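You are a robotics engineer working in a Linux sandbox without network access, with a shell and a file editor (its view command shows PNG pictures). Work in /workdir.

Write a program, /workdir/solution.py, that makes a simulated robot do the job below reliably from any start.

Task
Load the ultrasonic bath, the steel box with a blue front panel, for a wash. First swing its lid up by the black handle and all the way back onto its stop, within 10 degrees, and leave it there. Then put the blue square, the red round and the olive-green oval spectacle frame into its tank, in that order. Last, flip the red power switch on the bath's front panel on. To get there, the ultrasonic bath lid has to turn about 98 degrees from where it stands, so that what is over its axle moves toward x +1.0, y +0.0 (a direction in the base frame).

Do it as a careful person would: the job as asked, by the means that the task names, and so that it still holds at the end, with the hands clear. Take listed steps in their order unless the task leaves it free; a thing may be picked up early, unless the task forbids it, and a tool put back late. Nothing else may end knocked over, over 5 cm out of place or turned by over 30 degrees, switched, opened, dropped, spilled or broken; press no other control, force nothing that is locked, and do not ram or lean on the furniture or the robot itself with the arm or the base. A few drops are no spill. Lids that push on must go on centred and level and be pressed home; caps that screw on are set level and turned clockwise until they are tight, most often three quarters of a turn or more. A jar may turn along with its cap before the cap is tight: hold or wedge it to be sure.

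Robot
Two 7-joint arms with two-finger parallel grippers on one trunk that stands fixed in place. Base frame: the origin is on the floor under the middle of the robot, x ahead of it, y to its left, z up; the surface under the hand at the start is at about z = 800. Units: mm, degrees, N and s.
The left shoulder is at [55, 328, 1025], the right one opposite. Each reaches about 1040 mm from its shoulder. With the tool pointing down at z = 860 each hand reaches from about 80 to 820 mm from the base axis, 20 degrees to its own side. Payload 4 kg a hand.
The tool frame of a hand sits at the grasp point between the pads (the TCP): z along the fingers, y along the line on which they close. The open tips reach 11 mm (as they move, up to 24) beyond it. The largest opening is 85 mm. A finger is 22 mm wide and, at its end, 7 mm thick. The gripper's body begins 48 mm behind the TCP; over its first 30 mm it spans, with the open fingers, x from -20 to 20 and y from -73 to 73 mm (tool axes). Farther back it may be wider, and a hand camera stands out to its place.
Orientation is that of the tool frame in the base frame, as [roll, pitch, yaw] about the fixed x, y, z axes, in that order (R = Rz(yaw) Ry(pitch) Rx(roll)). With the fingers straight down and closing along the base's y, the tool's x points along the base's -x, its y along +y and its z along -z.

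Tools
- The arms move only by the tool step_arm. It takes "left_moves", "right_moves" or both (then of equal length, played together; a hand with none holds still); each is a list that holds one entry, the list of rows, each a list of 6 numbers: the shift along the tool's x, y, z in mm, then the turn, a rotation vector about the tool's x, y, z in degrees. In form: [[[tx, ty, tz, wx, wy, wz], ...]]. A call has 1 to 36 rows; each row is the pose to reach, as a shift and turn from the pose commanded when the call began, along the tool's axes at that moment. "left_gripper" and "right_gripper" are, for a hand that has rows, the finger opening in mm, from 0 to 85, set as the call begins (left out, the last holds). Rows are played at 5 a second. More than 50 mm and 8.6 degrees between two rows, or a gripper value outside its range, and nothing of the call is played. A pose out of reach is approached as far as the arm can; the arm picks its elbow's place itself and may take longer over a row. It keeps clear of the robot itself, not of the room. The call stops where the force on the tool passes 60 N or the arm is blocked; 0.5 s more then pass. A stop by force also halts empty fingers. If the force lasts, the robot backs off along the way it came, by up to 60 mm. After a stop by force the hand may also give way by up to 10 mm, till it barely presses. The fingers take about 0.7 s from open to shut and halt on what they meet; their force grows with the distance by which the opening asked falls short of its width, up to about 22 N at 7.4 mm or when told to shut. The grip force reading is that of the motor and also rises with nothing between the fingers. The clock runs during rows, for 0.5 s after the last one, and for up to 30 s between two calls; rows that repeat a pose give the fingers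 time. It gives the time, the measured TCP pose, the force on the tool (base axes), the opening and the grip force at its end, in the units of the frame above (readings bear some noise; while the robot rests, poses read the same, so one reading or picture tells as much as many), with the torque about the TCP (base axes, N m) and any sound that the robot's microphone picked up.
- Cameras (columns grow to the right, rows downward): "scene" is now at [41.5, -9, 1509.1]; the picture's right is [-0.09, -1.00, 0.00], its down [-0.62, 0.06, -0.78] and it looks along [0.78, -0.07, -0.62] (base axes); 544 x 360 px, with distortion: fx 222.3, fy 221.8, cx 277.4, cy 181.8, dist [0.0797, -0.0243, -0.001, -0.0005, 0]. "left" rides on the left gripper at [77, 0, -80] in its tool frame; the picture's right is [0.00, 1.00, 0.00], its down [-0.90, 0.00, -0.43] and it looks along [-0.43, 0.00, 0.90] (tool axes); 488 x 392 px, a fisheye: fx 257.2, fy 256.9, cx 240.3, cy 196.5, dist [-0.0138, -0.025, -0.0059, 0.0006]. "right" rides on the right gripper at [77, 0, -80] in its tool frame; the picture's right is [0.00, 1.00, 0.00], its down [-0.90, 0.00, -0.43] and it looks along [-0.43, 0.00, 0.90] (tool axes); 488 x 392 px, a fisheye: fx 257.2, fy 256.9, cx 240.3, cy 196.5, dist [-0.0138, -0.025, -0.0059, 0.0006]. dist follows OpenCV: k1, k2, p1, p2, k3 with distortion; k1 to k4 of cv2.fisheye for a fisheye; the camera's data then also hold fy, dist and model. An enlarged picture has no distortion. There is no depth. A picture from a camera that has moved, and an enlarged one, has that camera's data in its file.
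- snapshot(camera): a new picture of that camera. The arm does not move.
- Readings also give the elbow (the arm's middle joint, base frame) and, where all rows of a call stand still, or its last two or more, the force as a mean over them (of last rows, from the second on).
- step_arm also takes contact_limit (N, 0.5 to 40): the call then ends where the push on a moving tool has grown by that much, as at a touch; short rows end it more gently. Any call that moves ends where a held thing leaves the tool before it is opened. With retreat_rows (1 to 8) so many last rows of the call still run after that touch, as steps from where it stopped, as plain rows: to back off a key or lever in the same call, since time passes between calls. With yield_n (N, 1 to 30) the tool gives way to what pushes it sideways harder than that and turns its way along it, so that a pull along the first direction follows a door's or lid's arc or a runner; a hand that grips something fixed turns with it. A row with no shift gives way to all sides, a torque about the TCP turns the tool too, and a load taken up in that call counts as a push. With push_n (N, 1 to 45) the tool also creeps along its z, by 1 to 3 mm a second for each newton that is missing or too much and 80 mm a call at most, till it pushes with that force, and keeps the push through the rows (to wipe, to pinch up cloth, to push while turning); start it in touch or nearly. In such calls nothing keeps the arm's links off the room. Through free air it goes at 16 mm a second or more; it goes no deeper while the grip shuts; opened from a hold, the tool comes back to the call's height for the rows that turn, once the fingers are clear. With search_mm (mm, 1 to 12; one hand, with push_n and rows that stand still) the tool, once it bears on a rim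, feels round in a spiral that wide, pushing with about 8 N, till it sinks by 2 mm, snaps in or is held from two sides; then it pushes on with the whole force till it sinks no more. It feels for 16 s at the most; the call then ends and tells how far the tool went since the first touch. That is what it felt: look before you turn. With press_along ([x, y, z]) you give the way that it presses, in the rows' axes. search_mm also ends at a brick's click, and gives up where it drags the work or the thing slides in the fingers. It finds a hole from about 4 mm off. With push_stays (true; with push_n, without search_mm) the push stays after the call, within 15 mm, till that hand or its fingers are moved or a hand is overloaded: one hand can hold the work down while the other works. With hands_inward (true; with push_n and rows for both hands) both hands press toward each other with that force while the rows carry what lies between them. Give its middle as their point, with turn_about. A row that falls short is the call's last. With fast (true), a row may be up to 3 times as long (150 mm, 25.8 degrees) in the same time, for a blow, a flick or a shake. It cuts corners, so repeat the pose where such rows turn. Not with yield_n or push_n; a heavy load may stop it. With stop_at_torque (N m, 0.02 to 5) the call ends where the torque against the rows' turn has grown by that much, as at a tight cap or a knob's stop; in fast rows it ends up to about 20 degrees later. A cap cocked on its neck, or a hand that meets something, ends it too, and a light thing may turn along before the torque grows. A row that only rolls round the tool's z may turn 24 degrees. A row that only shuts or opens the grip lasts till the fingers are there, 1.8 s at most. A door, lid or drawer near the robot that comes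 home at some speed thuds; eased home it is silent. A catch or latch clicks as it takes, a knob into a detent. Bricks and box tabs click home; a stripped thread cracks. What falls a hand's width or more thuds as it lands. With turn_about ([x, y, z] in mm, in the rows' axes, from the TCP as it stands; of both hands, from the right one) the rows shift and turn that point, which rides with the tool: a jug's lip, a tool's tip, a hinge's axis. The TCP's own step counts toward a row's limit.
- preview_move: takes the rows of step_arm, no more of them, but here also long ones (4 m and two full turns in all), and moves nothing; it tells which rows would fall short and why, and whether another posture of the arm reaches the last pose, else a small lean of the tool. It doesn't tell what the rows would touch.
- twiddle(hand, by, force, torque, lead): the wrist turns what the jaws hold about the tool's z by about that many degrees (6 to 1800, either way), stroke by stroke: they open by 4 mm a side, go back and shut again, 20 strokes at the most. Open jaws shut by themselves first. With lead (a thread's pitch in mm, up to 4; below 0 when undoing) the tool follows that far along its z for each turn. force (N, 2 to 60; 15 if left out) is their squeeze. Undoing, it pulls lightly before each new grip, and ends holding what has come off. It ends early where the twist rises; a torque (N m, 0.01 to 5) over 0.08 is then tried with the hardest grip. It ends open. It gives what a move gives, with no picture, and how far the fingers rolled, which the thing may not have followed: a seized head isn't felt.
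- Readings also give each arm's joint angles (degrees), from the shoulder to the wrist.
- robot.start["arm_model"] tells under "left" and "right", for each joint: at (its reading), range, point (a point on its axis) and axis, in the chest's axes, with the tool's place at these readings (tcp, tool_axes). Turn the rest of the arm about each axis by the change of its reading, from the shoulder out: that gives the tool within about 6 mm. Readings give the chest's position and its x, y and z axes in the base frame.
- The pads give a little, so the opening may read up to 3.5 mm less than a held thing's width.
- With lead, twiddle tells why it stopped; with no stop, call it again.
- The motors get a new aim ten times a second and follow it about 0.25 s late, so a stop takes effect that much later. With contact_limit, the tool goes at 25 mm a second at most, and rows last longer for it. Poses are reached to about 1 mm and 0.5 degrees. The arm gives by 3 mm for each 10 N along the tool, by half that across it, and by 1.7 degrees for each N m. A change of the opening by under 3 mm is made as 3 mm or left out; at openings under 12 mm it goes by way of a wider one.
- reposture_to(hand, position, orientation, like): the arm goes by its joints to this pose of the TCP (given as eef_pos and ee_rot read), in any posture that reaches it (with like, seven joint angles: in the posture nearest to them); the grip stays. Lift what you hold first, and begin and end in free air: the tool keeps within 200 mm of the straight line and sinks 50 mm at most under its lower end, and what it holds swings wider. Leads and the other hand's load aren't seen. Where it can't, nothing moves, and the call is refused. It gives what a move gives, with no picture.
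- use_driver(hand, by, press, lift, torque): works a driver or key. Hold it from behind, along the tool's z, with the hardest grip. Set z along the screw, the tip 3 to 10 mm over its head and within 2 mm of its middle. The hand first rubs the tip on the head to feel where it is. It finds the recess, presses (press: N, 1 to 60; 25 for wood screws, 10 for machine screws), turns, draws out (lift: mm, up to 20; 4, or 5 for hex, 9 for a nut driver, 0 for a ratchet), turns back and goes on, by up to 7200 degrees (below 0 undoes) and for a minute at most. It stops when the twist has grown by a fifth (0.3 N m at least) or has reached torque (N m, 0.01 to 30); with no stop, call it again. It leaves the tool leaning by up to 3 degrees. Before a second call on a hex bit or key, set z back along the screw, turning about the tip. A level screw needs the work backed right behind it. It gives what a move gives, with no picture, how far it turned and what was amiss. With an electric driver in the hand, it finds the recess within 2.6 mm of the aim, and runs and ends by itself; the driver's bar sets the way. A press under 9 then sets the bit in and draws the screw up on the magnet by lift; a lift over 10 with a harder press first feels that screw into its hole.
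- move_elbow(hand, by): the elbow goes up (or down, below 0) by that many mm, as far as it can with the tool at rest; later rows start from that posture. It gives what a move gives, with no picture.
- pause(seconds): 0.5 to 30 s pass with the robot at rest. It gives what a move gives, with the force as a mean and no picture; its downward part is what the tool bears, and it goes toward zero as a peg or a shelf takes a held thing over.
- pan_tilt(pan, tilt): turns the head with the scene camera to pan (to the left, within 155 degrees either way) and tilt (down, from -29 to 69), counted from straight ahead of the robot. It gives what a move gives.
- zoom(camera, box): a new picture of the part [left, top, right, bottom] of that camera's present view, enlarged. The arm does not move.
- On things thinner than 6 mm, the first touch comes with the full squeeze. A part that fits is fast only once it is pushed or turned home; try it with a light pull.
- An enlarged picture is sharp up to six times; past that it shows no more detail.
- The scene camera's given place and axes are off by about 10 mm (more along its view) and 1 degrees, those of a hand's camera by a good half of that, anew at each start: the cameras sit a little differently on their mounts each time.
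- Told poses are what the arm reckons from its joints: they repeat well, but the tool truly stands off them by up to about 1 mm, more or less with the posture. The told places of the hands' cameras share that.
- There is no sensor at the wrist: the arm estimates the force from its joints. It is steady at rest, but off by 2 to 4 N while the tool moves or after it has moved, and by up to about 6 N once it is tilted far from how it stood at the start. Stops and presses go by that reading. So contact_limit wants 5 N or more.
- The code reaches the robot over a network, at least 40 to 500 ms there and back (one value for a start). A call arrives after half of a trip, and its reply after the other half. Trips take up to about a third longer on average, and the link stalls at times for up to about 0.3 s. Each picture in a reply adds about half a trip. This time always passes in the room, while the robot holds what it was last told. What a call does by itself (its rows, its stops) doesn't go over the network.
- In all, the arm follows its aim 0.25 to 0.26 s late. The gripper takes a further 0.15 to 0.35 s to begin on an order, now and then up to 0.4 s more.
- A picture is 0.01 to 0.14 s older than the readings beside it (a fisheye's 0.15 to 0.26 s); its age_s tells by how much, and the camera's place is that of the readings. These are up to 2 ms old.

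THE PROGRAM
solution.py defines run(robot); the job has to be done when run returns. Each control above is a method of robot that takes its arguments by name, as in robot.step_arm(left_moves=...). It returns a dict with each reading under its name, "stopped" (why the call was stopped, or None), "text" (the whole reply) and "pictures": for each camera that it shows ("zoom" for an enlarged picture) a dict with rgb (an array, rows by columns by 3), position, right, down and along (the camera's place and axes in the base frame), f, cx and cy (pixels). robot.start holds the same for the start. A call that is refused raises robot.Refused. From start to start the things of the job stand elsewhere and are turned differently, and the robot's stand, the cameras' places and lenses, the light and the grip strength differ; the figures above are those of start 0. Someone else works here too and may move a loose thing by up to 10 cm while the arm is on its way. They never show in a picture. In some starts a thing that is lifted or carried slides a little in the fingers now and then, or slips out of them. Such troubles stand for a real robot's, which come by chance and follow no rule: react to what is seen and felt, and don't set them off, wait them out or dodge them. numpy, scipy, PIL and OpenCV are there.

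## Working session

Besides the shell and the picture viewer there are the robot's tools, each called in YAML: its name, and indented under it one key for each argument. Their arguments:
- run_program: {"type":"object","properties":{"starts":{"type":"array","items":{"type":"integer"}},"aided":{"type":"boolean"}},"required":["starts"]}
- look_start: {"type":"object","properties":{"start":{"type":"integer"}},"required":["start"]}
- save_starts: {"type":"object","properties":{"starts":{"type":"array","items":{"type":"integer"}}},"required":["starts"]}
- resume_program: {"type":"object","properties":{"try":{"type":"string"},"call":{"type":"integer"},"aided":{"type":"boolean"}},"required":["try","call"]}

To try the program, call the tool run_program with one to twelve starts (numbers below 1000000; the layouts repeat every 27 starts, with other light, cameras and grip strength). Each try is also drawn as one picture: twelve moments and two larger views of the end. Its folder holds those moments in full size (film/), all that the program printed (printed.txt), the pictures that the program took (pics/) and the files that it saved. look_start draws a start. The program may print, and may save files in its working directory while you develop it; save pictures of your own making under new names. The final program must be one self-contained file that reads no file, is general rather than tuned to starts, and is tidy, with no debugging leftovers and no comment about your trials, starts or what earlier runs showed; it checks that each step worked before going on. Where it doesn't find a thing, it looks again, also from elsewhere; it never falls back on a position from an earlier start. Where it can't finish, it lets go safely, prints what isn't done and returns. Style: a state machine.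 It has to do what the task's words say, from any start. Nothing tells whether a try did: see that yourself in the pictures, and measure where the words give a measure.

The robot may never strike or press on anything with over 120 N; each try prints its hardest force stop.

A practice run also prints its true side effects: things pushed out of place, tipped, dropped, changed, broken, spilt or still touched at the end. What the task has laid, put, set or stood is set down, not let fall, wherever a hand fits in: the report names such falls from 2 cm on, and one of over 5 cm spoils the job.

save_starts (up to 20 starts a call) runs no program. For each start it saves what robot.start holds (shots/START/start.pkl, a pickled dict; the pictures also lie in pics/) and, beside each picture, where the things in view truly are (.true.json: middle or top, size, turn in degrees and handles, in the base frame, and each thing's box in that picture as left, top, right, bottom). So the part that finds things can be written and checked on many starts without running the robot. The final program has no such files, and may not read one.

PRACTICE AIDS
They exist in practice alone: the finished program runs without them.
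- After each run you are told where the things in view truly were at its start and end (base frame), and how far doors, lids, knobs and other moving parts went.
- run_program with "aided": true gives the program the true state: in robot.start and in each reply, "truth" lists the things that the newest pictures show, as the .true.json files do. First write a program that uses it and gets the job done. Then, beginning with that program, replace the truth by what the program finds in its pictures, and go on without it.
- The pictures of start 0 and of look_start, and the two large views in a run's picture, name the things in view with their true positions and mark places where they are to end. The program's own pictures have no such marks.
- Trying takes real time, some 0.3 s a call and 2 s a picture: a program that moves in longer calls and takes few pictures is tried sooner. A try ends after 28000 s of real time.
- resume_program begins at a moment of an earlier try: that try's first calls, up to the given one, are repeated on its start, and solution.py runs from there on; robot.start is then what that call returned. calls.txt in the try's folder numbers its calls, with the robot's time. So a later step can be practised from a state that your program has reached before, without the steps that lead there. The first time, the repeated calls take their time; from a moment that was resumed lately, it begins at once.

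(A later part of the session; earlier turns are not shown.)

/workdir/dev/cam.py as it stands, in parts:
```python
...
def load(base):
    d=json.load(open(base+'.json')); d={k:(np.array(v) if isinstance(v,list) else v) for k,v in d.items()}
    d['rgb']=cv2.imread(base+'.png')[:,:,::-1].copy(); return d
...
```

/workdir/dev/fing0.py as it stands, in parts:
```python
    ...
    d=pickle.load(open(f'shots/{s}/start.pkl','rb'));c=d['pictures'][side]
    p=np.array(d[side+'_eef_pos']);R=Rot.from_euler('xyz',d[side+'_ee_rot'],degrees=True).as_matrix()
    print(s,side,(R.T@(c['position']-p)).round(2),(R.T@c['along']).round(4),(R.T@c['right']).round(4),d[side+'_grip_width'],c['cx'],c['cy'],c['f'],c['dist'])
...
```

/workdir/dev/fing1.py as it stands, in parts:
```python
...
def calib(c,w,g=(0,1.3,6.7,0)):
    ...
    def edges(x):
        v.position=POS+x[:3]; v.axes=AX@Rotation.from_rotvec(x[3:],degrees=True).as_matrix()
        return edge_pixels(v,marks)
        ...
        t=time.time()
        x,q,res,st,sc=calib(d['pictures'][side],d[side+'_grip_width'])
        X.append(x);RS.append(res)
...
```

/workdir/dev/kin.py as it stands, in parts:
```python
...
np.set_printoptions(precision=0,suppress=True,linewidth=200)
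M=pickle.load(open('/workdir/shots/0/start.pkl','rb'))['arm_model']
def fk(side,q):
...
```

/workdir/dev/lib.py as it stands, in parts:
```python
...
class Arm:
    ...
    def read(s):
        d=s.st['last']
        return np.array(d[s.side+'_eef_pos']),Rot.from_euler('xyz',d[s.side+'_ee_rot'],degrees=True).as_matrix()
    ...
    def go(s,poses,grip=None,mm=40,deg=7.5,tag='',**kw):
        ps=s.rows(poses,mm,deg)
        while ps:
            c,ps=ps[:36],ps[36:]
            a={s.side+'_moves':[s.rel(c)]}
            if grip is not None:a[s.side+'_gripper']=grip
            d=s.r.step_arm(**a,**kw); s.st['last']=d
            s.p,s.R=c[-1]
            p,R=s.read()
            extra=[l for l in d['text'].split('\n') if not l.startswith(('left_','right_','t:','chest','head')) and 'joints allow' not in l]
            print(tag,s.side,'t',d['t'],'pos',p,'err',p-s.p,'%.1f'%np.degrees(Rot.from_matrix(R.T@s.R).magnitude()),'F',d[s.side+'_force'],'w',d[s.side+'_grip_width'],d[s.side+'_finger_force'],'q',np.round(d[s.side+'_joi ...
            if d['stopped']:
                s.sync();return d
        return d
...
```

View /tmp/m.png

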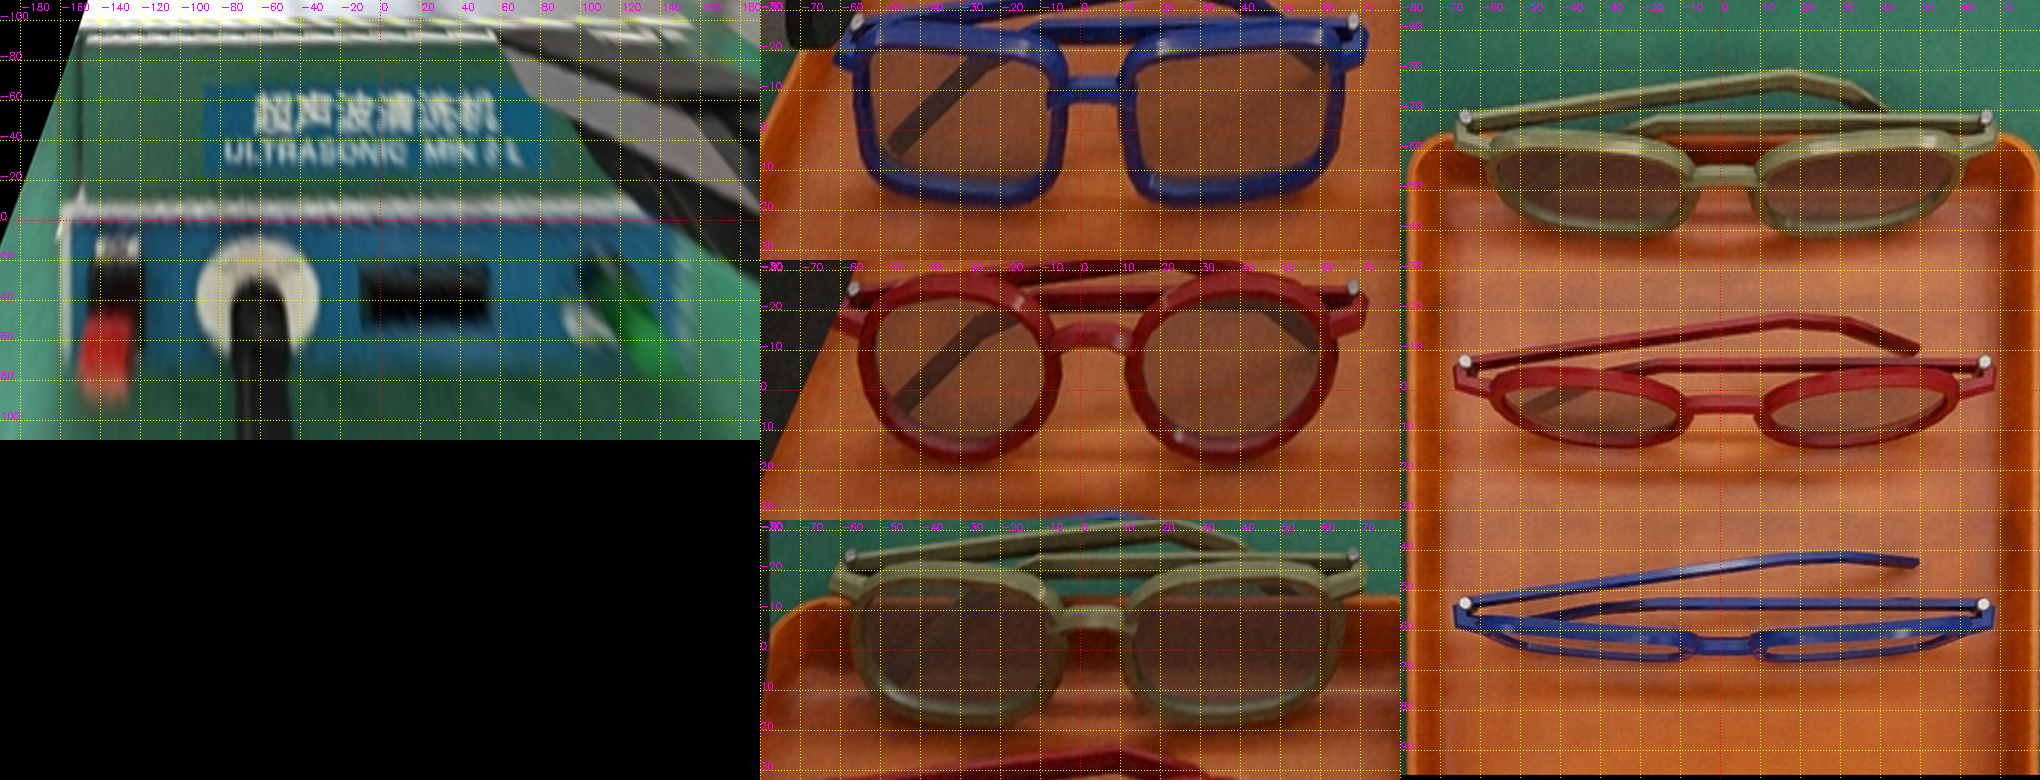

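```bash
cd /workdir; mkdir -p src; cat > src/10_base.py <<'E'
"""Load the ultrasonic bath: open its lid, set three spectacle frames into the tank, switch it on.

Lengths are in mm and angles in degrees. A pose is a position and a matrix whose columns are the
axes, both in the base frame. The job itself is the state machine at the end of the file.
"""
import itertools
from collections import Counter, namedtuple

import cv2
import numpy as np
from scipy.spatial.transform import Rotation

X, Y, Z = np.eye(3)
BENCH_Z = 800.0


# ---------------------------------------------------------------- geometry

def unit(v):
    v = np.asarray(v, float)
    return v / np.maximum(np.linalg.norm(v, axis=-1, keepdims=True), 1e-12)


def spin(vector):
    """Matrix of a rotation vector."""
    return Rotation.from_rotvec(vector, degrees=True).as_matrix()


def spin_of(matrix):
    """Rotation vector of a matrix."""
    return Rotation.from_matrix(matrix).as_rotvec(degrees=True)


def azimuth(v):
    return np.degrees(np.arctan2(v[1], v[0]))


def wrap(angle):
    return (angle + 180) % 360 - 180


def tool_axes(fingers, closing):
    """Tool axes from the way the fingers point and the line on which they close."""
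    z = unit(fingers)
    y = unit(closing - z * (closing @ z))
    return np.column_stack([np.cross(y, z), y, z])


def lattice(*ranges):
    return np.array(list(itertools.product(*ranges)), float)


class Pose(namedtuple("Pose", "at axes")):
    def world(self, local):
        return np.asarray(local) @ self.axes.T + self.at

    def local(self, world):
        return (world - self.at) @ self.axes

    def shifted(self, by):
        return Pose(self.at + by, self.axes)

    def advanced(self, distance):
        """Moved along its own z."""
        return self.shifted(distance * self.axes[:, 2])


# ---------------------------------------------------------------- pictures

class View:
    """A picture and the camera that took it."""

    def __init__(self, picture, camera=None):
        self.rgb = picture["rgb"].astype(np.float32)
        self.camera = camera or Pose(np.asarray(picture["position"], float),
                                     np.column_stack([picture[k] for k in ("right", "down", "along")]))
        self.focal = np.array([picture["f"], picture.get("fy", picture["f"])])
        self.centre = np.array([picture["cx"], picture["cy"]])
        self.model = picture.get("model")
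        self.dist = picture.get("dist")

    def project(self, points):
        c = self.camera.local(points)
        if self.model == "fisheye":
            r = np.maximum(np.hypot(c[..., 0], c[..., 1]), 1e-9)
            t = np.arctan2(r, c[..., 2])
            bent = t * np.polyval([*self.dist[::-1], 1], np.minimum(t * t, 2.0))
            return c[..., :2] * (bent / r)[..., None] * self.focal + self.centre
        xy = c[..., :2] / np.maximum(c[..., 2:], 1.0)
        if self.model == "radial":
            r2 = np.minimum((xy ** 2).sum(-1, keepdims=True), 3.0)
            xy = xy * (1 + self.dist[0] * r2 + self.dist[1] * r2 ** 2)
        return xy * self.focal + self.centre

    def scale(self, point):
        """Pixels per mm at a point."""
        return self.focal[0] / np.linalg.norm(point - self.camera.at)

    def brightness(self):
        return np.log(self.rgb.max(2) + 10)

    def colour(self):
        """Log ratios of red and of blue to green; the brightness drops out of them."""
        r, g, b = np.log(blur(self.rgb, 0.6) + 12).transpose(2, 0, 1)
        return r - g, b - g


def blur(image, sigma):
    return cv2.GaussianBlur(image, (0, 0), sigma)


def ramp(value, zero, one):
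    return np.clip((value - zero) / (one - zero), 0, 1).astype(np.float32)


def sample(image, pixels, outside=0.0):
    flat = pixels.reshape(-1, 2).astype(np.float32)
    width = min(len(flat), 4096)
    grid = np.vstack([flat, flat[:-len(flat) % width]]).reshape(-1, width, 2)
    values = cv2.remap(image, grid, None, cv2.INTER_LINEAR, borderMode=cv2.BORDER_CONSTANT, borderValue=outside)
    return values.ravel()[:len(flat)].reshape(pixels.shape[:-1])


def climb(score, start, steps, rounds=4):
    """Pattern search for the highest score; the steps halve from round to round."""
    x, steps = np.array(start, float), np.array(steps, float)
    best = score(x)
    for _ in range(rounds):
        for _ in range(20):
            before = x
            for step in np.diag(steps):
                for trial in (x + step, x - step):
                    value = score(trial)
                    if value > best:
                        x, best = trial, value
                        break
            if x is before:
                break
            value = score(2 * x - before)
            if value > best:
                x, best = 2 * x - before, value
        steps = steps / 2
    return x, best


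def edge(a, b, bright, count):
    """Marks on a straight edge: each a point, one further along it and one to its bright side."""
    points = np.linspace(a, b, count)
    return np.stack([points, points + 0.2 * unit(np.subtract(b, a)), points + 0.2 * unit(bright)], 1)


def edge_pixels(view, marks):
    """Where edge marks lie in a picture, and the direction from dark to bright there."""
    here, onward, bright = np.moveaxis(view.project(marks), -2, 0)
    normal = unit(onward - here)[..., ::-1] * [1, -1]
    return here, normal * np.sign(((bright - here) * normal).sum(-1, keepdims=True))


def edge_contrast(image, pixels, normals, gap):
    step = sample(image, pixels + gap * normals, np.nan) - sample(image, pixels - gap * normals, np.nan)
    return np.tanh(4 * np.nan_to_num(step)).mean(-1)


def fit_edges(image, edges, start, spread, reaches=(4, 3, 2, 2)):
    """Robust fit of x so that edges(x) lie on the picture's edges. Gives x and the share that does."""
    x, spread = np.array(start, float), np.array(spread, float)
    for reach in reaches:
        pixels, normals = edges(x)
        t = np.arange(-reach - 1, reach + 1.01, 0.25)
        profile = sample(image, pixels[:, None] + t[:, None] * normals[:, None], np.nan)
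        slope, t = np.nan_to_num(profile[:, 8:] - profile[:, :-8]), t[4:-4]
        peak = (slope * np.exp(-0.5 * (t / reach) ** 2)).argmax(1)
        slope = slope * (np.abs(t - t[peak][:, None]) <= 1.5)
        mass = np.maximum(slope - 0.6 * slope.max(1, keepdims=True), 0) + 1e-9
        offset = mass @ t / mass.sum(1)
        strength = ramp(slope.max(1), 0.05, 0.15)
        jacobian = np.column_stack([((edges(x + d / 100)[0] - pixels) * normals).sum(1) * 100
                                    for d in np.diag(spread)])
        step = np.zeros(len(x))
        for k in range(8):
            weight = strength / (1 + ((offset - jacobian @ step) / max(0.5, reach / 2 ** k)) ** 2)
            step = np.linalg.solve(jacobian.T @ (weight[:, None] * jacobian) + np.eye(len(x)),
                                   jacobian.T @ (weight * offset) - (x - start) / spread)
        x = x + step * spread
    return x, np.mean((np.abs(offset - jacobian @ step) < 1) & (strength > 0.3))


# ---------------------------------------------------------------- the hand

NOMINAL_MOUNT = Pose(np.array([77.0, 0, -80]), spin(-25.5 * Y) @ spin(90 * Z))


def tip_reach(opening):
    """How far the fingertips stand beyond the TCP."""
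    return np.sqrt(57.5 ** 2 - (opening / 2 - 5.7) ** 2) - 33.1


def calibrate_mount(picture, opening):
    """The hand camera's pose in the tool frame, from where the fingertips show. Also the fit's quality."""
    tip, side = tip_reach(opening), opening / 2
    marks = np.concatenate([edge((-11, side, tip - 30), (-11, side, tip - 2), -Y, 14),
                            edge((-9, side, tip), (9, side, tip), Z, 10),
                            edge((11, side + 1.3, tip - 35), (11, side + 1.3, tip - 3), Y, 14),
                            edge((11, side + 6.7, tip - 35), (11, side + 6.7, tip - 12), -Y, 10)])
    marks = np.concatenate([marks, marks * [1, -1, 1]])
    view = View(picture, NOMINAL_MOUNT)
    image = view.brightness()
    shifts = lattice(*[range(-18, 19, 2)] * 3)
    contrast = edge_contrast(blur(image, 1.2), *edge_pixels(view, marks - shifts[:, None, None]), 1.5)

    def mount(x):
        return Pose(NOMINAL_MOUNT.at + x[:3], NOMINAL_MOUNT.axes @ spin(x[3:]))

    def edges(x):
        view.camera = mount(x)
        return edge_pixels(view, marks)

    x, quality = fit_edges(blur(image, 0.6), edges, [*shifts[contrast.argmax()], 0, 0, 0], [5, 5, 5, 0.2, 0.2, 0.5])
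    return mount(x), quality


def hand_outline(opening):
    """Corner points of fingers, linkage, camera and wrist in the tool frame. The first eight are the tips."""
    tip, side = tip_reach(opening), opening / 2
    both = (-1, 1)
    return np.concatenate([lattice((-11, 11), (-side - 7, -side, side, side + 7), [tip]),
                           lattice((-12, 12), (-side - 15, side + 15), [tip - 36]),
                           lattice((-19, 19), (-side - 32, side + 32), [tip - 47]),
                           lattice((-19, 19), (-70, 70), (-62, -88)),
                           lattice((-58, 0, 68, 102), (-22, 22), (-75, -112)),
                           lattice((45, 82), (-50, 50), (-118, -146)),
                           *[lattice([42 * s], [0], (-150, -220, -310)) for s in both],
                           *[lattice([0], [42 * s], (-150, -220, -310)) for s in both]])
E
cat > src/20_bath.py <<'E'


# ---------------------------------------------------------------- the bath
# Its frame: the origin on the bench under the tank's middle, x toward the hinge, z up.

HINGE = np.array([132.0, 0, 188])
HANDLE = np.array([-116.0, 0, 220])
BAR_RADIUS = 5.0
LID_STOP = 98.0
ROCKER_TOP = np.array([-145.0, 135, 55])
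RIM_Z, FLOOR_Z = 182.0, 90.0
BODY_HALF = np.array([136.0, 172])
TANK_HALF = np.array([108.0, 148])


def bath_pose(x):
    """From x, y, z and yaw."""
    return Pose(np.array(x[:3], float), spin(x[3] * Z))


def on_lid(bath, points, angle):
    """Where points of the shut lid (bath frame) are when it stands at this angle."""
    return bath.world(HINGE + (points - HINGE) @ spin(angle * Y).T)


def best_placing(score, places, yaws):
    """The best of all level poses; score(place) rates them once place(points) has put points there."""
    best = (-np.inf, None)
    for yaw in yaws:
        values = score(lambda points: points @ spin(yaw * Z).T + places[:, None])
        best = max(best, (values.max(), [*places[values.argmax()], yaw]), key=lambda b: b[0])
    return best


def find_bath(view):
    """Rough pose of the bath from its blue panel and label, or None."""
    red, blue = view.colour()
    mask = ramp(blue - red, 0.45, 0.8) * ramp(blue, 0.0, 0.15)
    blues = np.concatenate([lattice([-130], (-150, -95, -70, 20, 105, 150), (25, 50, 75)),
                            lattice([-130], range(-60, 21, 20), (20, 80)),
                            lattice([-124], range(-80, 81, 20), (112, 155))])
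    others = np.concatenate([lattice([-130], (-175, 175), (25, 50, 75)),
                             lattice([-124], (-140, -110, 110, 140), (112, 135, 155)),
                             lattice([-130], range(-140, 141, 40), (-15, 190))])

    def scorer(image):
        return lambda place: (sample(image, view.project(place(blues))).mean(-1)
                              - sample(image, view.project(place(others))).mean(-1))

    places = lattice(range(400, 951, 15), range(-600, 601, 15), [BENCH_Z])
    _, rough = best_placing(scorer(blur(mask, 2.0)), places, range(-30, 31, 10))
    sharp = scorer(blur(mask, 0.8))
    x, quality = climb(lambda x: sharp(bath_pose(x).world), rough, [8, 8, 0, 4])
    return bath_pose(x) if quality > 0.3 else None


def handle_line():
    """Middle line of the handle, from foot to foot."""
    arc = np.radians([0, 30, 60, 90])
    half = np.concatenate([lattice([40], (-26, -22, -18, -14)),
                           np.column_stack([30 + 10 * np.cos(arc), 10 * np.sin(arc) - 10]),
                           lattice(range(26, 0, -4), [0])])
    whole = np.concatenate([half, half[::-1] * [-1, 1]])
    return HANDLE + np.column_stack([np.zeros(len(whole)), whole])


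def tube_edges(view, line):
    """Both outlines of a dark tube with this middle line."""
    along = unit(np.gradient(line, axis=-2))
    out = unit(np.cross(along, line - view.camera.at))
    marks = [np.stack([line + s * BAR_RADIUS * out, line + s * BAR_RADIUS * out + 0.2 * along,
                       line + s * (BAR_RADIUS + 0.2) * out], -2) for s in (-1, 1)]
    return edge_pixels(view, np.concatenate(marks, -3))


def fit_bath(view, rough):
    """Exact pose of the shut bath from a close view of its handle, or None."""
    image, line = view.brightness(), handle_line()
    soft = blur(image, 1.5)
    places = rough.at + lattice(range(-60, 61, 3), range(-60, 61, 3), [0])
    yaws = azimuth(rough.axes[:, 0]) + np.arange(-12, 13, 4)
    _, start = best_placing(lambda place: edge_contrast(soft, *tube_edges(view, place(line)), 3), places, yaws)
    level = bath_pose(start)
    bar = level.world(HANDLE)

    def pose(x):
        axes = spin(x[3] * Z) @ level.axes
        return Pose(bar + x[:3] - axes @ HANDLE, axes)

    x, quality = fit_edges(blur(image, 0.6), lambda x: tube_edges(view, pose(x).world(line)),
                           np.zeros(4), [10, 10, 4, 5], (6, 4, 3, 2, 2))
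    return pose(x) if quality > 0.6 else None
E
cat > dev/t_bath.py <<'E'
import pickle,json,time
exec(open('src/10_base.py').read()+open('src/20_bath.py').read())
np.set_printoptions(precision=1,suppress=True,linewidth=200)
import sys;sys.path.insert(0,'dev');import cam
for s in range(27):
    d=pickle.load(open(f'shots/{s}/start.pkl','rb'))
    lid=[t for t in json.load(open(f'shots/{s}/pics/000_scene.true.json'))['things'] if 'lid' in t['name']][0]
    t=time.time();b=find_bath(View(d['pictures']['scene']))
    print(s,None if b is None else (b.at-[lid['centre'][0]+2,lid['centre'][1],800],round(azimuth(b.axes[:,0]),1)),end=' | ')
print(time.time()-t)
for run in('004','005'):
    m,q=calibrate_mount(cam.load(f'runs/{run}_start0/pics/000_right'),85.2)
    c=cam.load(f'runs/{run}_start0/pics/002_right');v=View(c)
    T=v.camera.axes@NOMINAL_MOUNT.axes.T;tool=Pose(v.camera.at-T@NOMINAL_MOUNT.at,T)
    v.camera=Pose(tool.world(m.at),T@m.axes)
    t=time.time();b=fit_bath(v,bath_pose([680,-120,800,4]));print(q,b.world(HANDLE),azimuth(b.axes[:,0]),time.time()-t)
E
python3 dev/t_bath.py
```

```text
0 (array([-20.,   7.,   0.]), np.float64(0.5)) | 1 (array([18.,  6.,  0.]), np.float64(-0.5)) | 2 (array([-12.,  13.,   0.]), np.float64(0.5)) | 3 (array([16., 23.,  0.]), np.float64(2.0)) | 4 (array([-15.,   5.,   0.]), np.float64(0.5)) | 5 (array([-16.,  -7.,   0.]), np.float64(0.5)) | 6 (array([-10.,   7.,   0.]), np.float64(0.0)) | 7 (array([-5.,  3.,  0.]), np.float64(-0.5)) | 8 (array([-26.,   5.,   0.]), np.float64(0.0)) | 9 (array([-25.,  -6.,   0.]), np.float64(0.0)) | 10 (array([5., 1., 0.]), np.float64(0.0)) | 11 (array([-21.,  -1.,   0.]), np.float64(0.5)) | 12 (array([-21.,   2.,   0.]), np.float64(1.0)) | 13 (array([-11.,   5.,   0.]), np.float64(0.0)) | 14 (array([-16.,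  13.,   0.]), np.float64(0.5)) | 15 (array([ 8., 14.,  0.]), np.float64(0.0)) | 16 (array([-11.,   2.,   0.]), np.float64(1.5)) | 17 (array([-7., -7.,  0.]), np.float64(0.0)) | 18 (array([-18.,  17.,   0.]), np.float64(2.0)) | 19 (array([-22.,  10.,   0.]), np.float64(0.0)) | 20 (array([7., 1., 0.]), np.float64(-1.0)) | 21 (array([-12.,   8.,   0.]), np.float64(0.0)) | 22 (array([-8., -3.,  0.]), np.float64(-1.5)) | 23 (array([-6.,  0.,  0.]), np.float64(0.0)) | 24 (array([-6., 14.,  0.]), np.float64(0.0)) | 25 (array([-12.,  -2.,   0.]), np.float64(-0.5)) | 26 (array([ 0., -3.,  0.]), np.float64(0.0)) | 0.15904021263122559
0.96875 [ 553.2  -96.4 1016.8] 0.9667996680194696 0.2344202995300293
0.96875 [ 553.4 -102.4 1016.8] -0.09047705691609413 0.2271440029144287
```

```bash
cd /workdir; python3 - <<'E'
import re
s=open('src/10_base.py').read()
s=s.replace("        return np.log(self.rgb.max(2) + 10)\n","        return self.rgb.max(2) + 10\n")
s=s.replace('''    step = sample(image, pixels + gap * normals, np.nan) - sample(image, pixels - gap * normals, np.nan)
    return np.tanh(4 * np.nan_to_num(step)).mean(-1)''','''    ratio = sample(image, pixels + gap * normals, np.nan) / sample(image, pixels - gap * normals, np.nan)
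    return np.tanh(4 * np.nan_to_num(np.log(ratio))).mean(-1)''')
s=s.replace('''        slope, t = np.nan_to_num(profile[:, 8:] - profile[:, :-8]), t[4:-4]
''','''        slope = np.nan_to_num((profile[:, 8:] - profile[:, :-8]) / profile.mean(1, keepdims=True))
        t = t[4:-4]
''')
open('src/10_base.py','w').write(s)
s=open('src/20_bath.py').read()
s=s.replace('def tube_edges(view, line):','def tube_edges(view, line, radius=BAR_RADIUS):').replace('''np.stack([line + s * BAR_RADIUS * out, line + s * BAR_RADIUS * out + 0.2 * along,
                       line + s * (BAR_RADIUS + 0.2) * out], -2) for s in (-1, 1)]''','''np.stack([line + s * radius * out, line + s * radius * out + 0.2 * along,
                       line + s * (radius + 0.2) * out], -2) for s in (-1, 1)]''')
s=s.replace('''lambda x: tube_edges(view, pose(x).world(line)),
                           np.zeros(4), [10, 10, 4, 5], (6, 4, 3, 2, 2))''','''lambda x: tube_edges(view, pose(x).world(line), x[4]),
                           [0, 0, 0, 0, BAR_RADIUS], [10, 10, 4, 5, 1], (6, 4, 3, 2, 2))''')
s=s.replace('[-130]','[-136]').replace('[-124]','[-130]')
open('src/20_bath.py','w').write(s)
E
sed -i 's/^for s in range(27)/for s in range(0,27,9)/' dev/t_bath.py; python3 dev/t_bath.py | tail -2
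cat > src/40_arm.py <<'E'


# ---------------------------------------------------------------- the arms

WRIST = 310.0           # from the TCP back to the wrist's middle
REACH = 724.0           # from the shoulder to the wrist, with the elbow still a little bent
TRAVEL_Z = BENCH_Z + 265


class Trouble(Exception):
    """A move was blocked or can't be made."""


def hand_axes(lean, heading):
    """Fingers down, the camera's side toward heading, then the whole leant by a rotation vector."""
    return spin(lean) @ spin(heading * Z) @ np.diag([1.0, -1, -1])


def lean_and_heading(axes):
    about = np.cross(-Z, axes[:, 2])
    lean = unit(about) * np.degrees(np.arctan2(np.linalg.norm(about), -axes[2, 2]))
    return lean, azimuth(spin(-lean) @ axes[:, 0])


class Arm:
    """One arm: moves to poses given in the base frame, and its camera."""

    def __init__(self, robot, side, readings):
        self.robot, self.side, self.readings = robot, side, readings
        chest = Pose(np.array(readings["chest position"]), np.array(readings["chest axes"]).T)
        self.shoulder = chest.world(robot.start["arm_model"][side]["point"][1])
        self.outward = np.sign(self.shoulder[1])
        self.aimed_axes = self.pose.axes
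        self.mount = NOMINAL_MOUNT
        self.parked = False

    @property
    def pose(self):
        return Pose(np.array(self.readings[self.side + "_eef_pos"]),
                    Rotation.from_euler("xyz", self.readings[self.side + "_ee_rot"], degrees=True).as_matrix())

    @property
    def opening(self):
        return self.readings[self.side + "_grip_width"]

    def look(self):
        picture = self.robot.snapshot(camera=self.side)["pictures"][self.side]
        return View(picture, Pose(self.pose.world(self.mount.at), self.pose.axes @ self.mount.axes))

    def calibrate(self, picture):
        mount, quality = calibrate_mount(picture, self.opening)
        if quality > 0.7:
            self.mount = mount
        return quality > 0.7

    def stretch(self, pose):
        """Distance from the shoulder to the wrist."""
        return np.linalg.norm(pose.advanced(-WRIST).at - self.shoulder)

    def bearing(self, point):
        return azimuth(point - self.shoulder)

    def within_reach(self, pose):
        """The pose, leant toward the shoulder as far as it takes to reach it."""
        about = unit(np.cross(pose.at - self.shoulder, Z))
        for lean in range(0, 60):
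            leant = Pose(pose.at, spin(lean * about) @ pose.axes)
            if self.stretch(leant) <= REACH:
                break
        return leant

    def _between(self, a, b, step):
        """Poses from a to b. The hand rolls the way that never turns its camera to the shoulder."""
        (lean_a, heading_a), (lean_b, heading_b) = lean_and_heading(a.axes), lean_and_heading(b.axes)
        roll = wrap(heading_b - heading_a)
        if abs(roll) > 30:
            bearing = self.bearing((a.at + b.at) / 2)
            roll = wrap(heading_b - bearing) - wrap(heading_a - bearing)
        turn = np.hypot(roll, np.linalg.norm(lean_b - lean_a))
        count = int(max(np.linalg.norm(b.at - a.at) / step, turn / (0.18 * step))) + 1
        return [Pose(a.at + t * (b.at - a.at), hand_axes(lean_a + t * (lean_b - lean_a), heading_a + t * roll))
                for t in np.arange(1, count + 1) / count]

    def _path(self, waypoints, step):
        poses = [Pose(self.pose.at, self.aimed_axes)]
        for waypoint in waypoints:
            poses += self._between(poses[-1], waypoint, step)
        return poses[1:]

    def _rows(self, poses):
        base = Pose(self.pose.at, self.aimed_axes)
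        return {self.side + "_moves": [[[*base.local(p.at).tolist(), *spin_of(base.axes.T @ p.axes).tolist()]
                                        for p in poses]]}

    def _note(self, reply, aimed_axes):
        self.readings.update(reply)
        off = np.linalg.norm(spin_of(aimed_axes.T @ self.pose.axes))
        self.aimed_axes = self.pose.axes if reply["stopped"] or off > 2 else aimed_axes

    def move(self, *waypoints, grip=None, step=40, **options):
        """Straight through the waypoints. Gives why the arm was stopped, or None."""
        poses = self._path(waypoints, step)
        if grip is not None:
            options[self.side + "_gripper"] = float(grip)
        self.parked = False
        for first in range(0, len(poses), 36):
            part = poses[first:first + 36]
            reply = self.robot.step_arm(**self._rows(part), **options)
            self._note(reply, part[-1].axes)
            if reply["stopped"]:
                return reply["stopped"]
        return None

    def set_grip(self, opening):
        """Open or shut the fingers in place; gives the opening that came of it."""
        reply = self.robot.step_arm(**{self.side + "_moves": [[[0.0] * 6] * 4], self.side + "_gripper": float(opening)})
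        self._note(reply, self.aimed_axes)
        return self.opening

    def is_at(self, pose, tolerance=5):
        return (np.linalg.norm(self.pose.at - pose.at) < tolerance
                and np.linalg.norm(spin_of(pose.axes.T @ self.pose.axes)) < 3)

    def can_follow(self, *waypoints):
        poses = self._path(waypoints, 40)
        poses = poses[::-(len(poses) // 36 + 1)][::-1]
        return "fall short" not in self.robot.preview_move(**self._rows(poses))["text"]

    def repose(self, pose):
        """Through the joints to a pose in free air, ending with the elbow up."""
        bearing, heading = self.bearing(pose.at), lean_and_heading(pose.axes)[1]
        like = [-self.outward * bearing, 25, 0, 85, 0, 70, -self.outward * wrap(heading - bearing)]
        try:
            reply = self.robot.reposture_to(
                hand=self.side, position=pose.at.tolist(), like=[float(q) for q in like],
                orientation=Rotation.from_matrix(pose.axes).as_euler("xyz", degrees=True).tolist())
        except self.robot.Refused as refusal:
            raise Trouble(f"the {self.side} arm finds no posture: {refusal}") from None
        self._note(reply, pose.axes)
        self.parked = False

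    def go(self, *waypoints, grip=None, step=40):
        """A move through free air that has to arrive."""
        stopped = self.move(*waypoints, grip=grip, step=step)
        if stopped or not self.is_at(waypoints[-1], 8):
            raise Trouble(f"the {self.side} hand did not arrive: {stopped or 'out of reach'}")

    def travel(self, goal, grip=None, step=40):
        """Up, across above everything on the bench, and down to the goal."""
        start = Pose(self.pose.at, self.aimed_axes)
        up, over = (self.within_reach(p.shifted(max(TRAVEL_Z - p.at[2], 0) * Z)) for p in (start, goal))
        route = [self.within_reach(p) for p in self._between(up, over, 160)]
        if self.can_follow(up, *route, goal):
            self.go(up, *route, goal, grip=grip, step=step)
        else:
            self.move(up, grip=grip, step=step)
            self.repose(over)
            self.go(goal, step=step)

    def rest_pose(self):
        return Pose(np.array([330, 470 * self.outward, BENCH_Z + 340]), hand_axes(0 * X, 50 * self.outward))

    def park(self):
        if not self.parked:
            self.travel(self.rest_pose())
            self.parked = True
E
```

```text
0.96875 [ 549.5  -98.2 1020.3] 0.3526445671825086 0.23943090438842773
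0.96875 [ 550.6 -100.8 1020.4] 0.20326027816420392 0.2147986888885498
```

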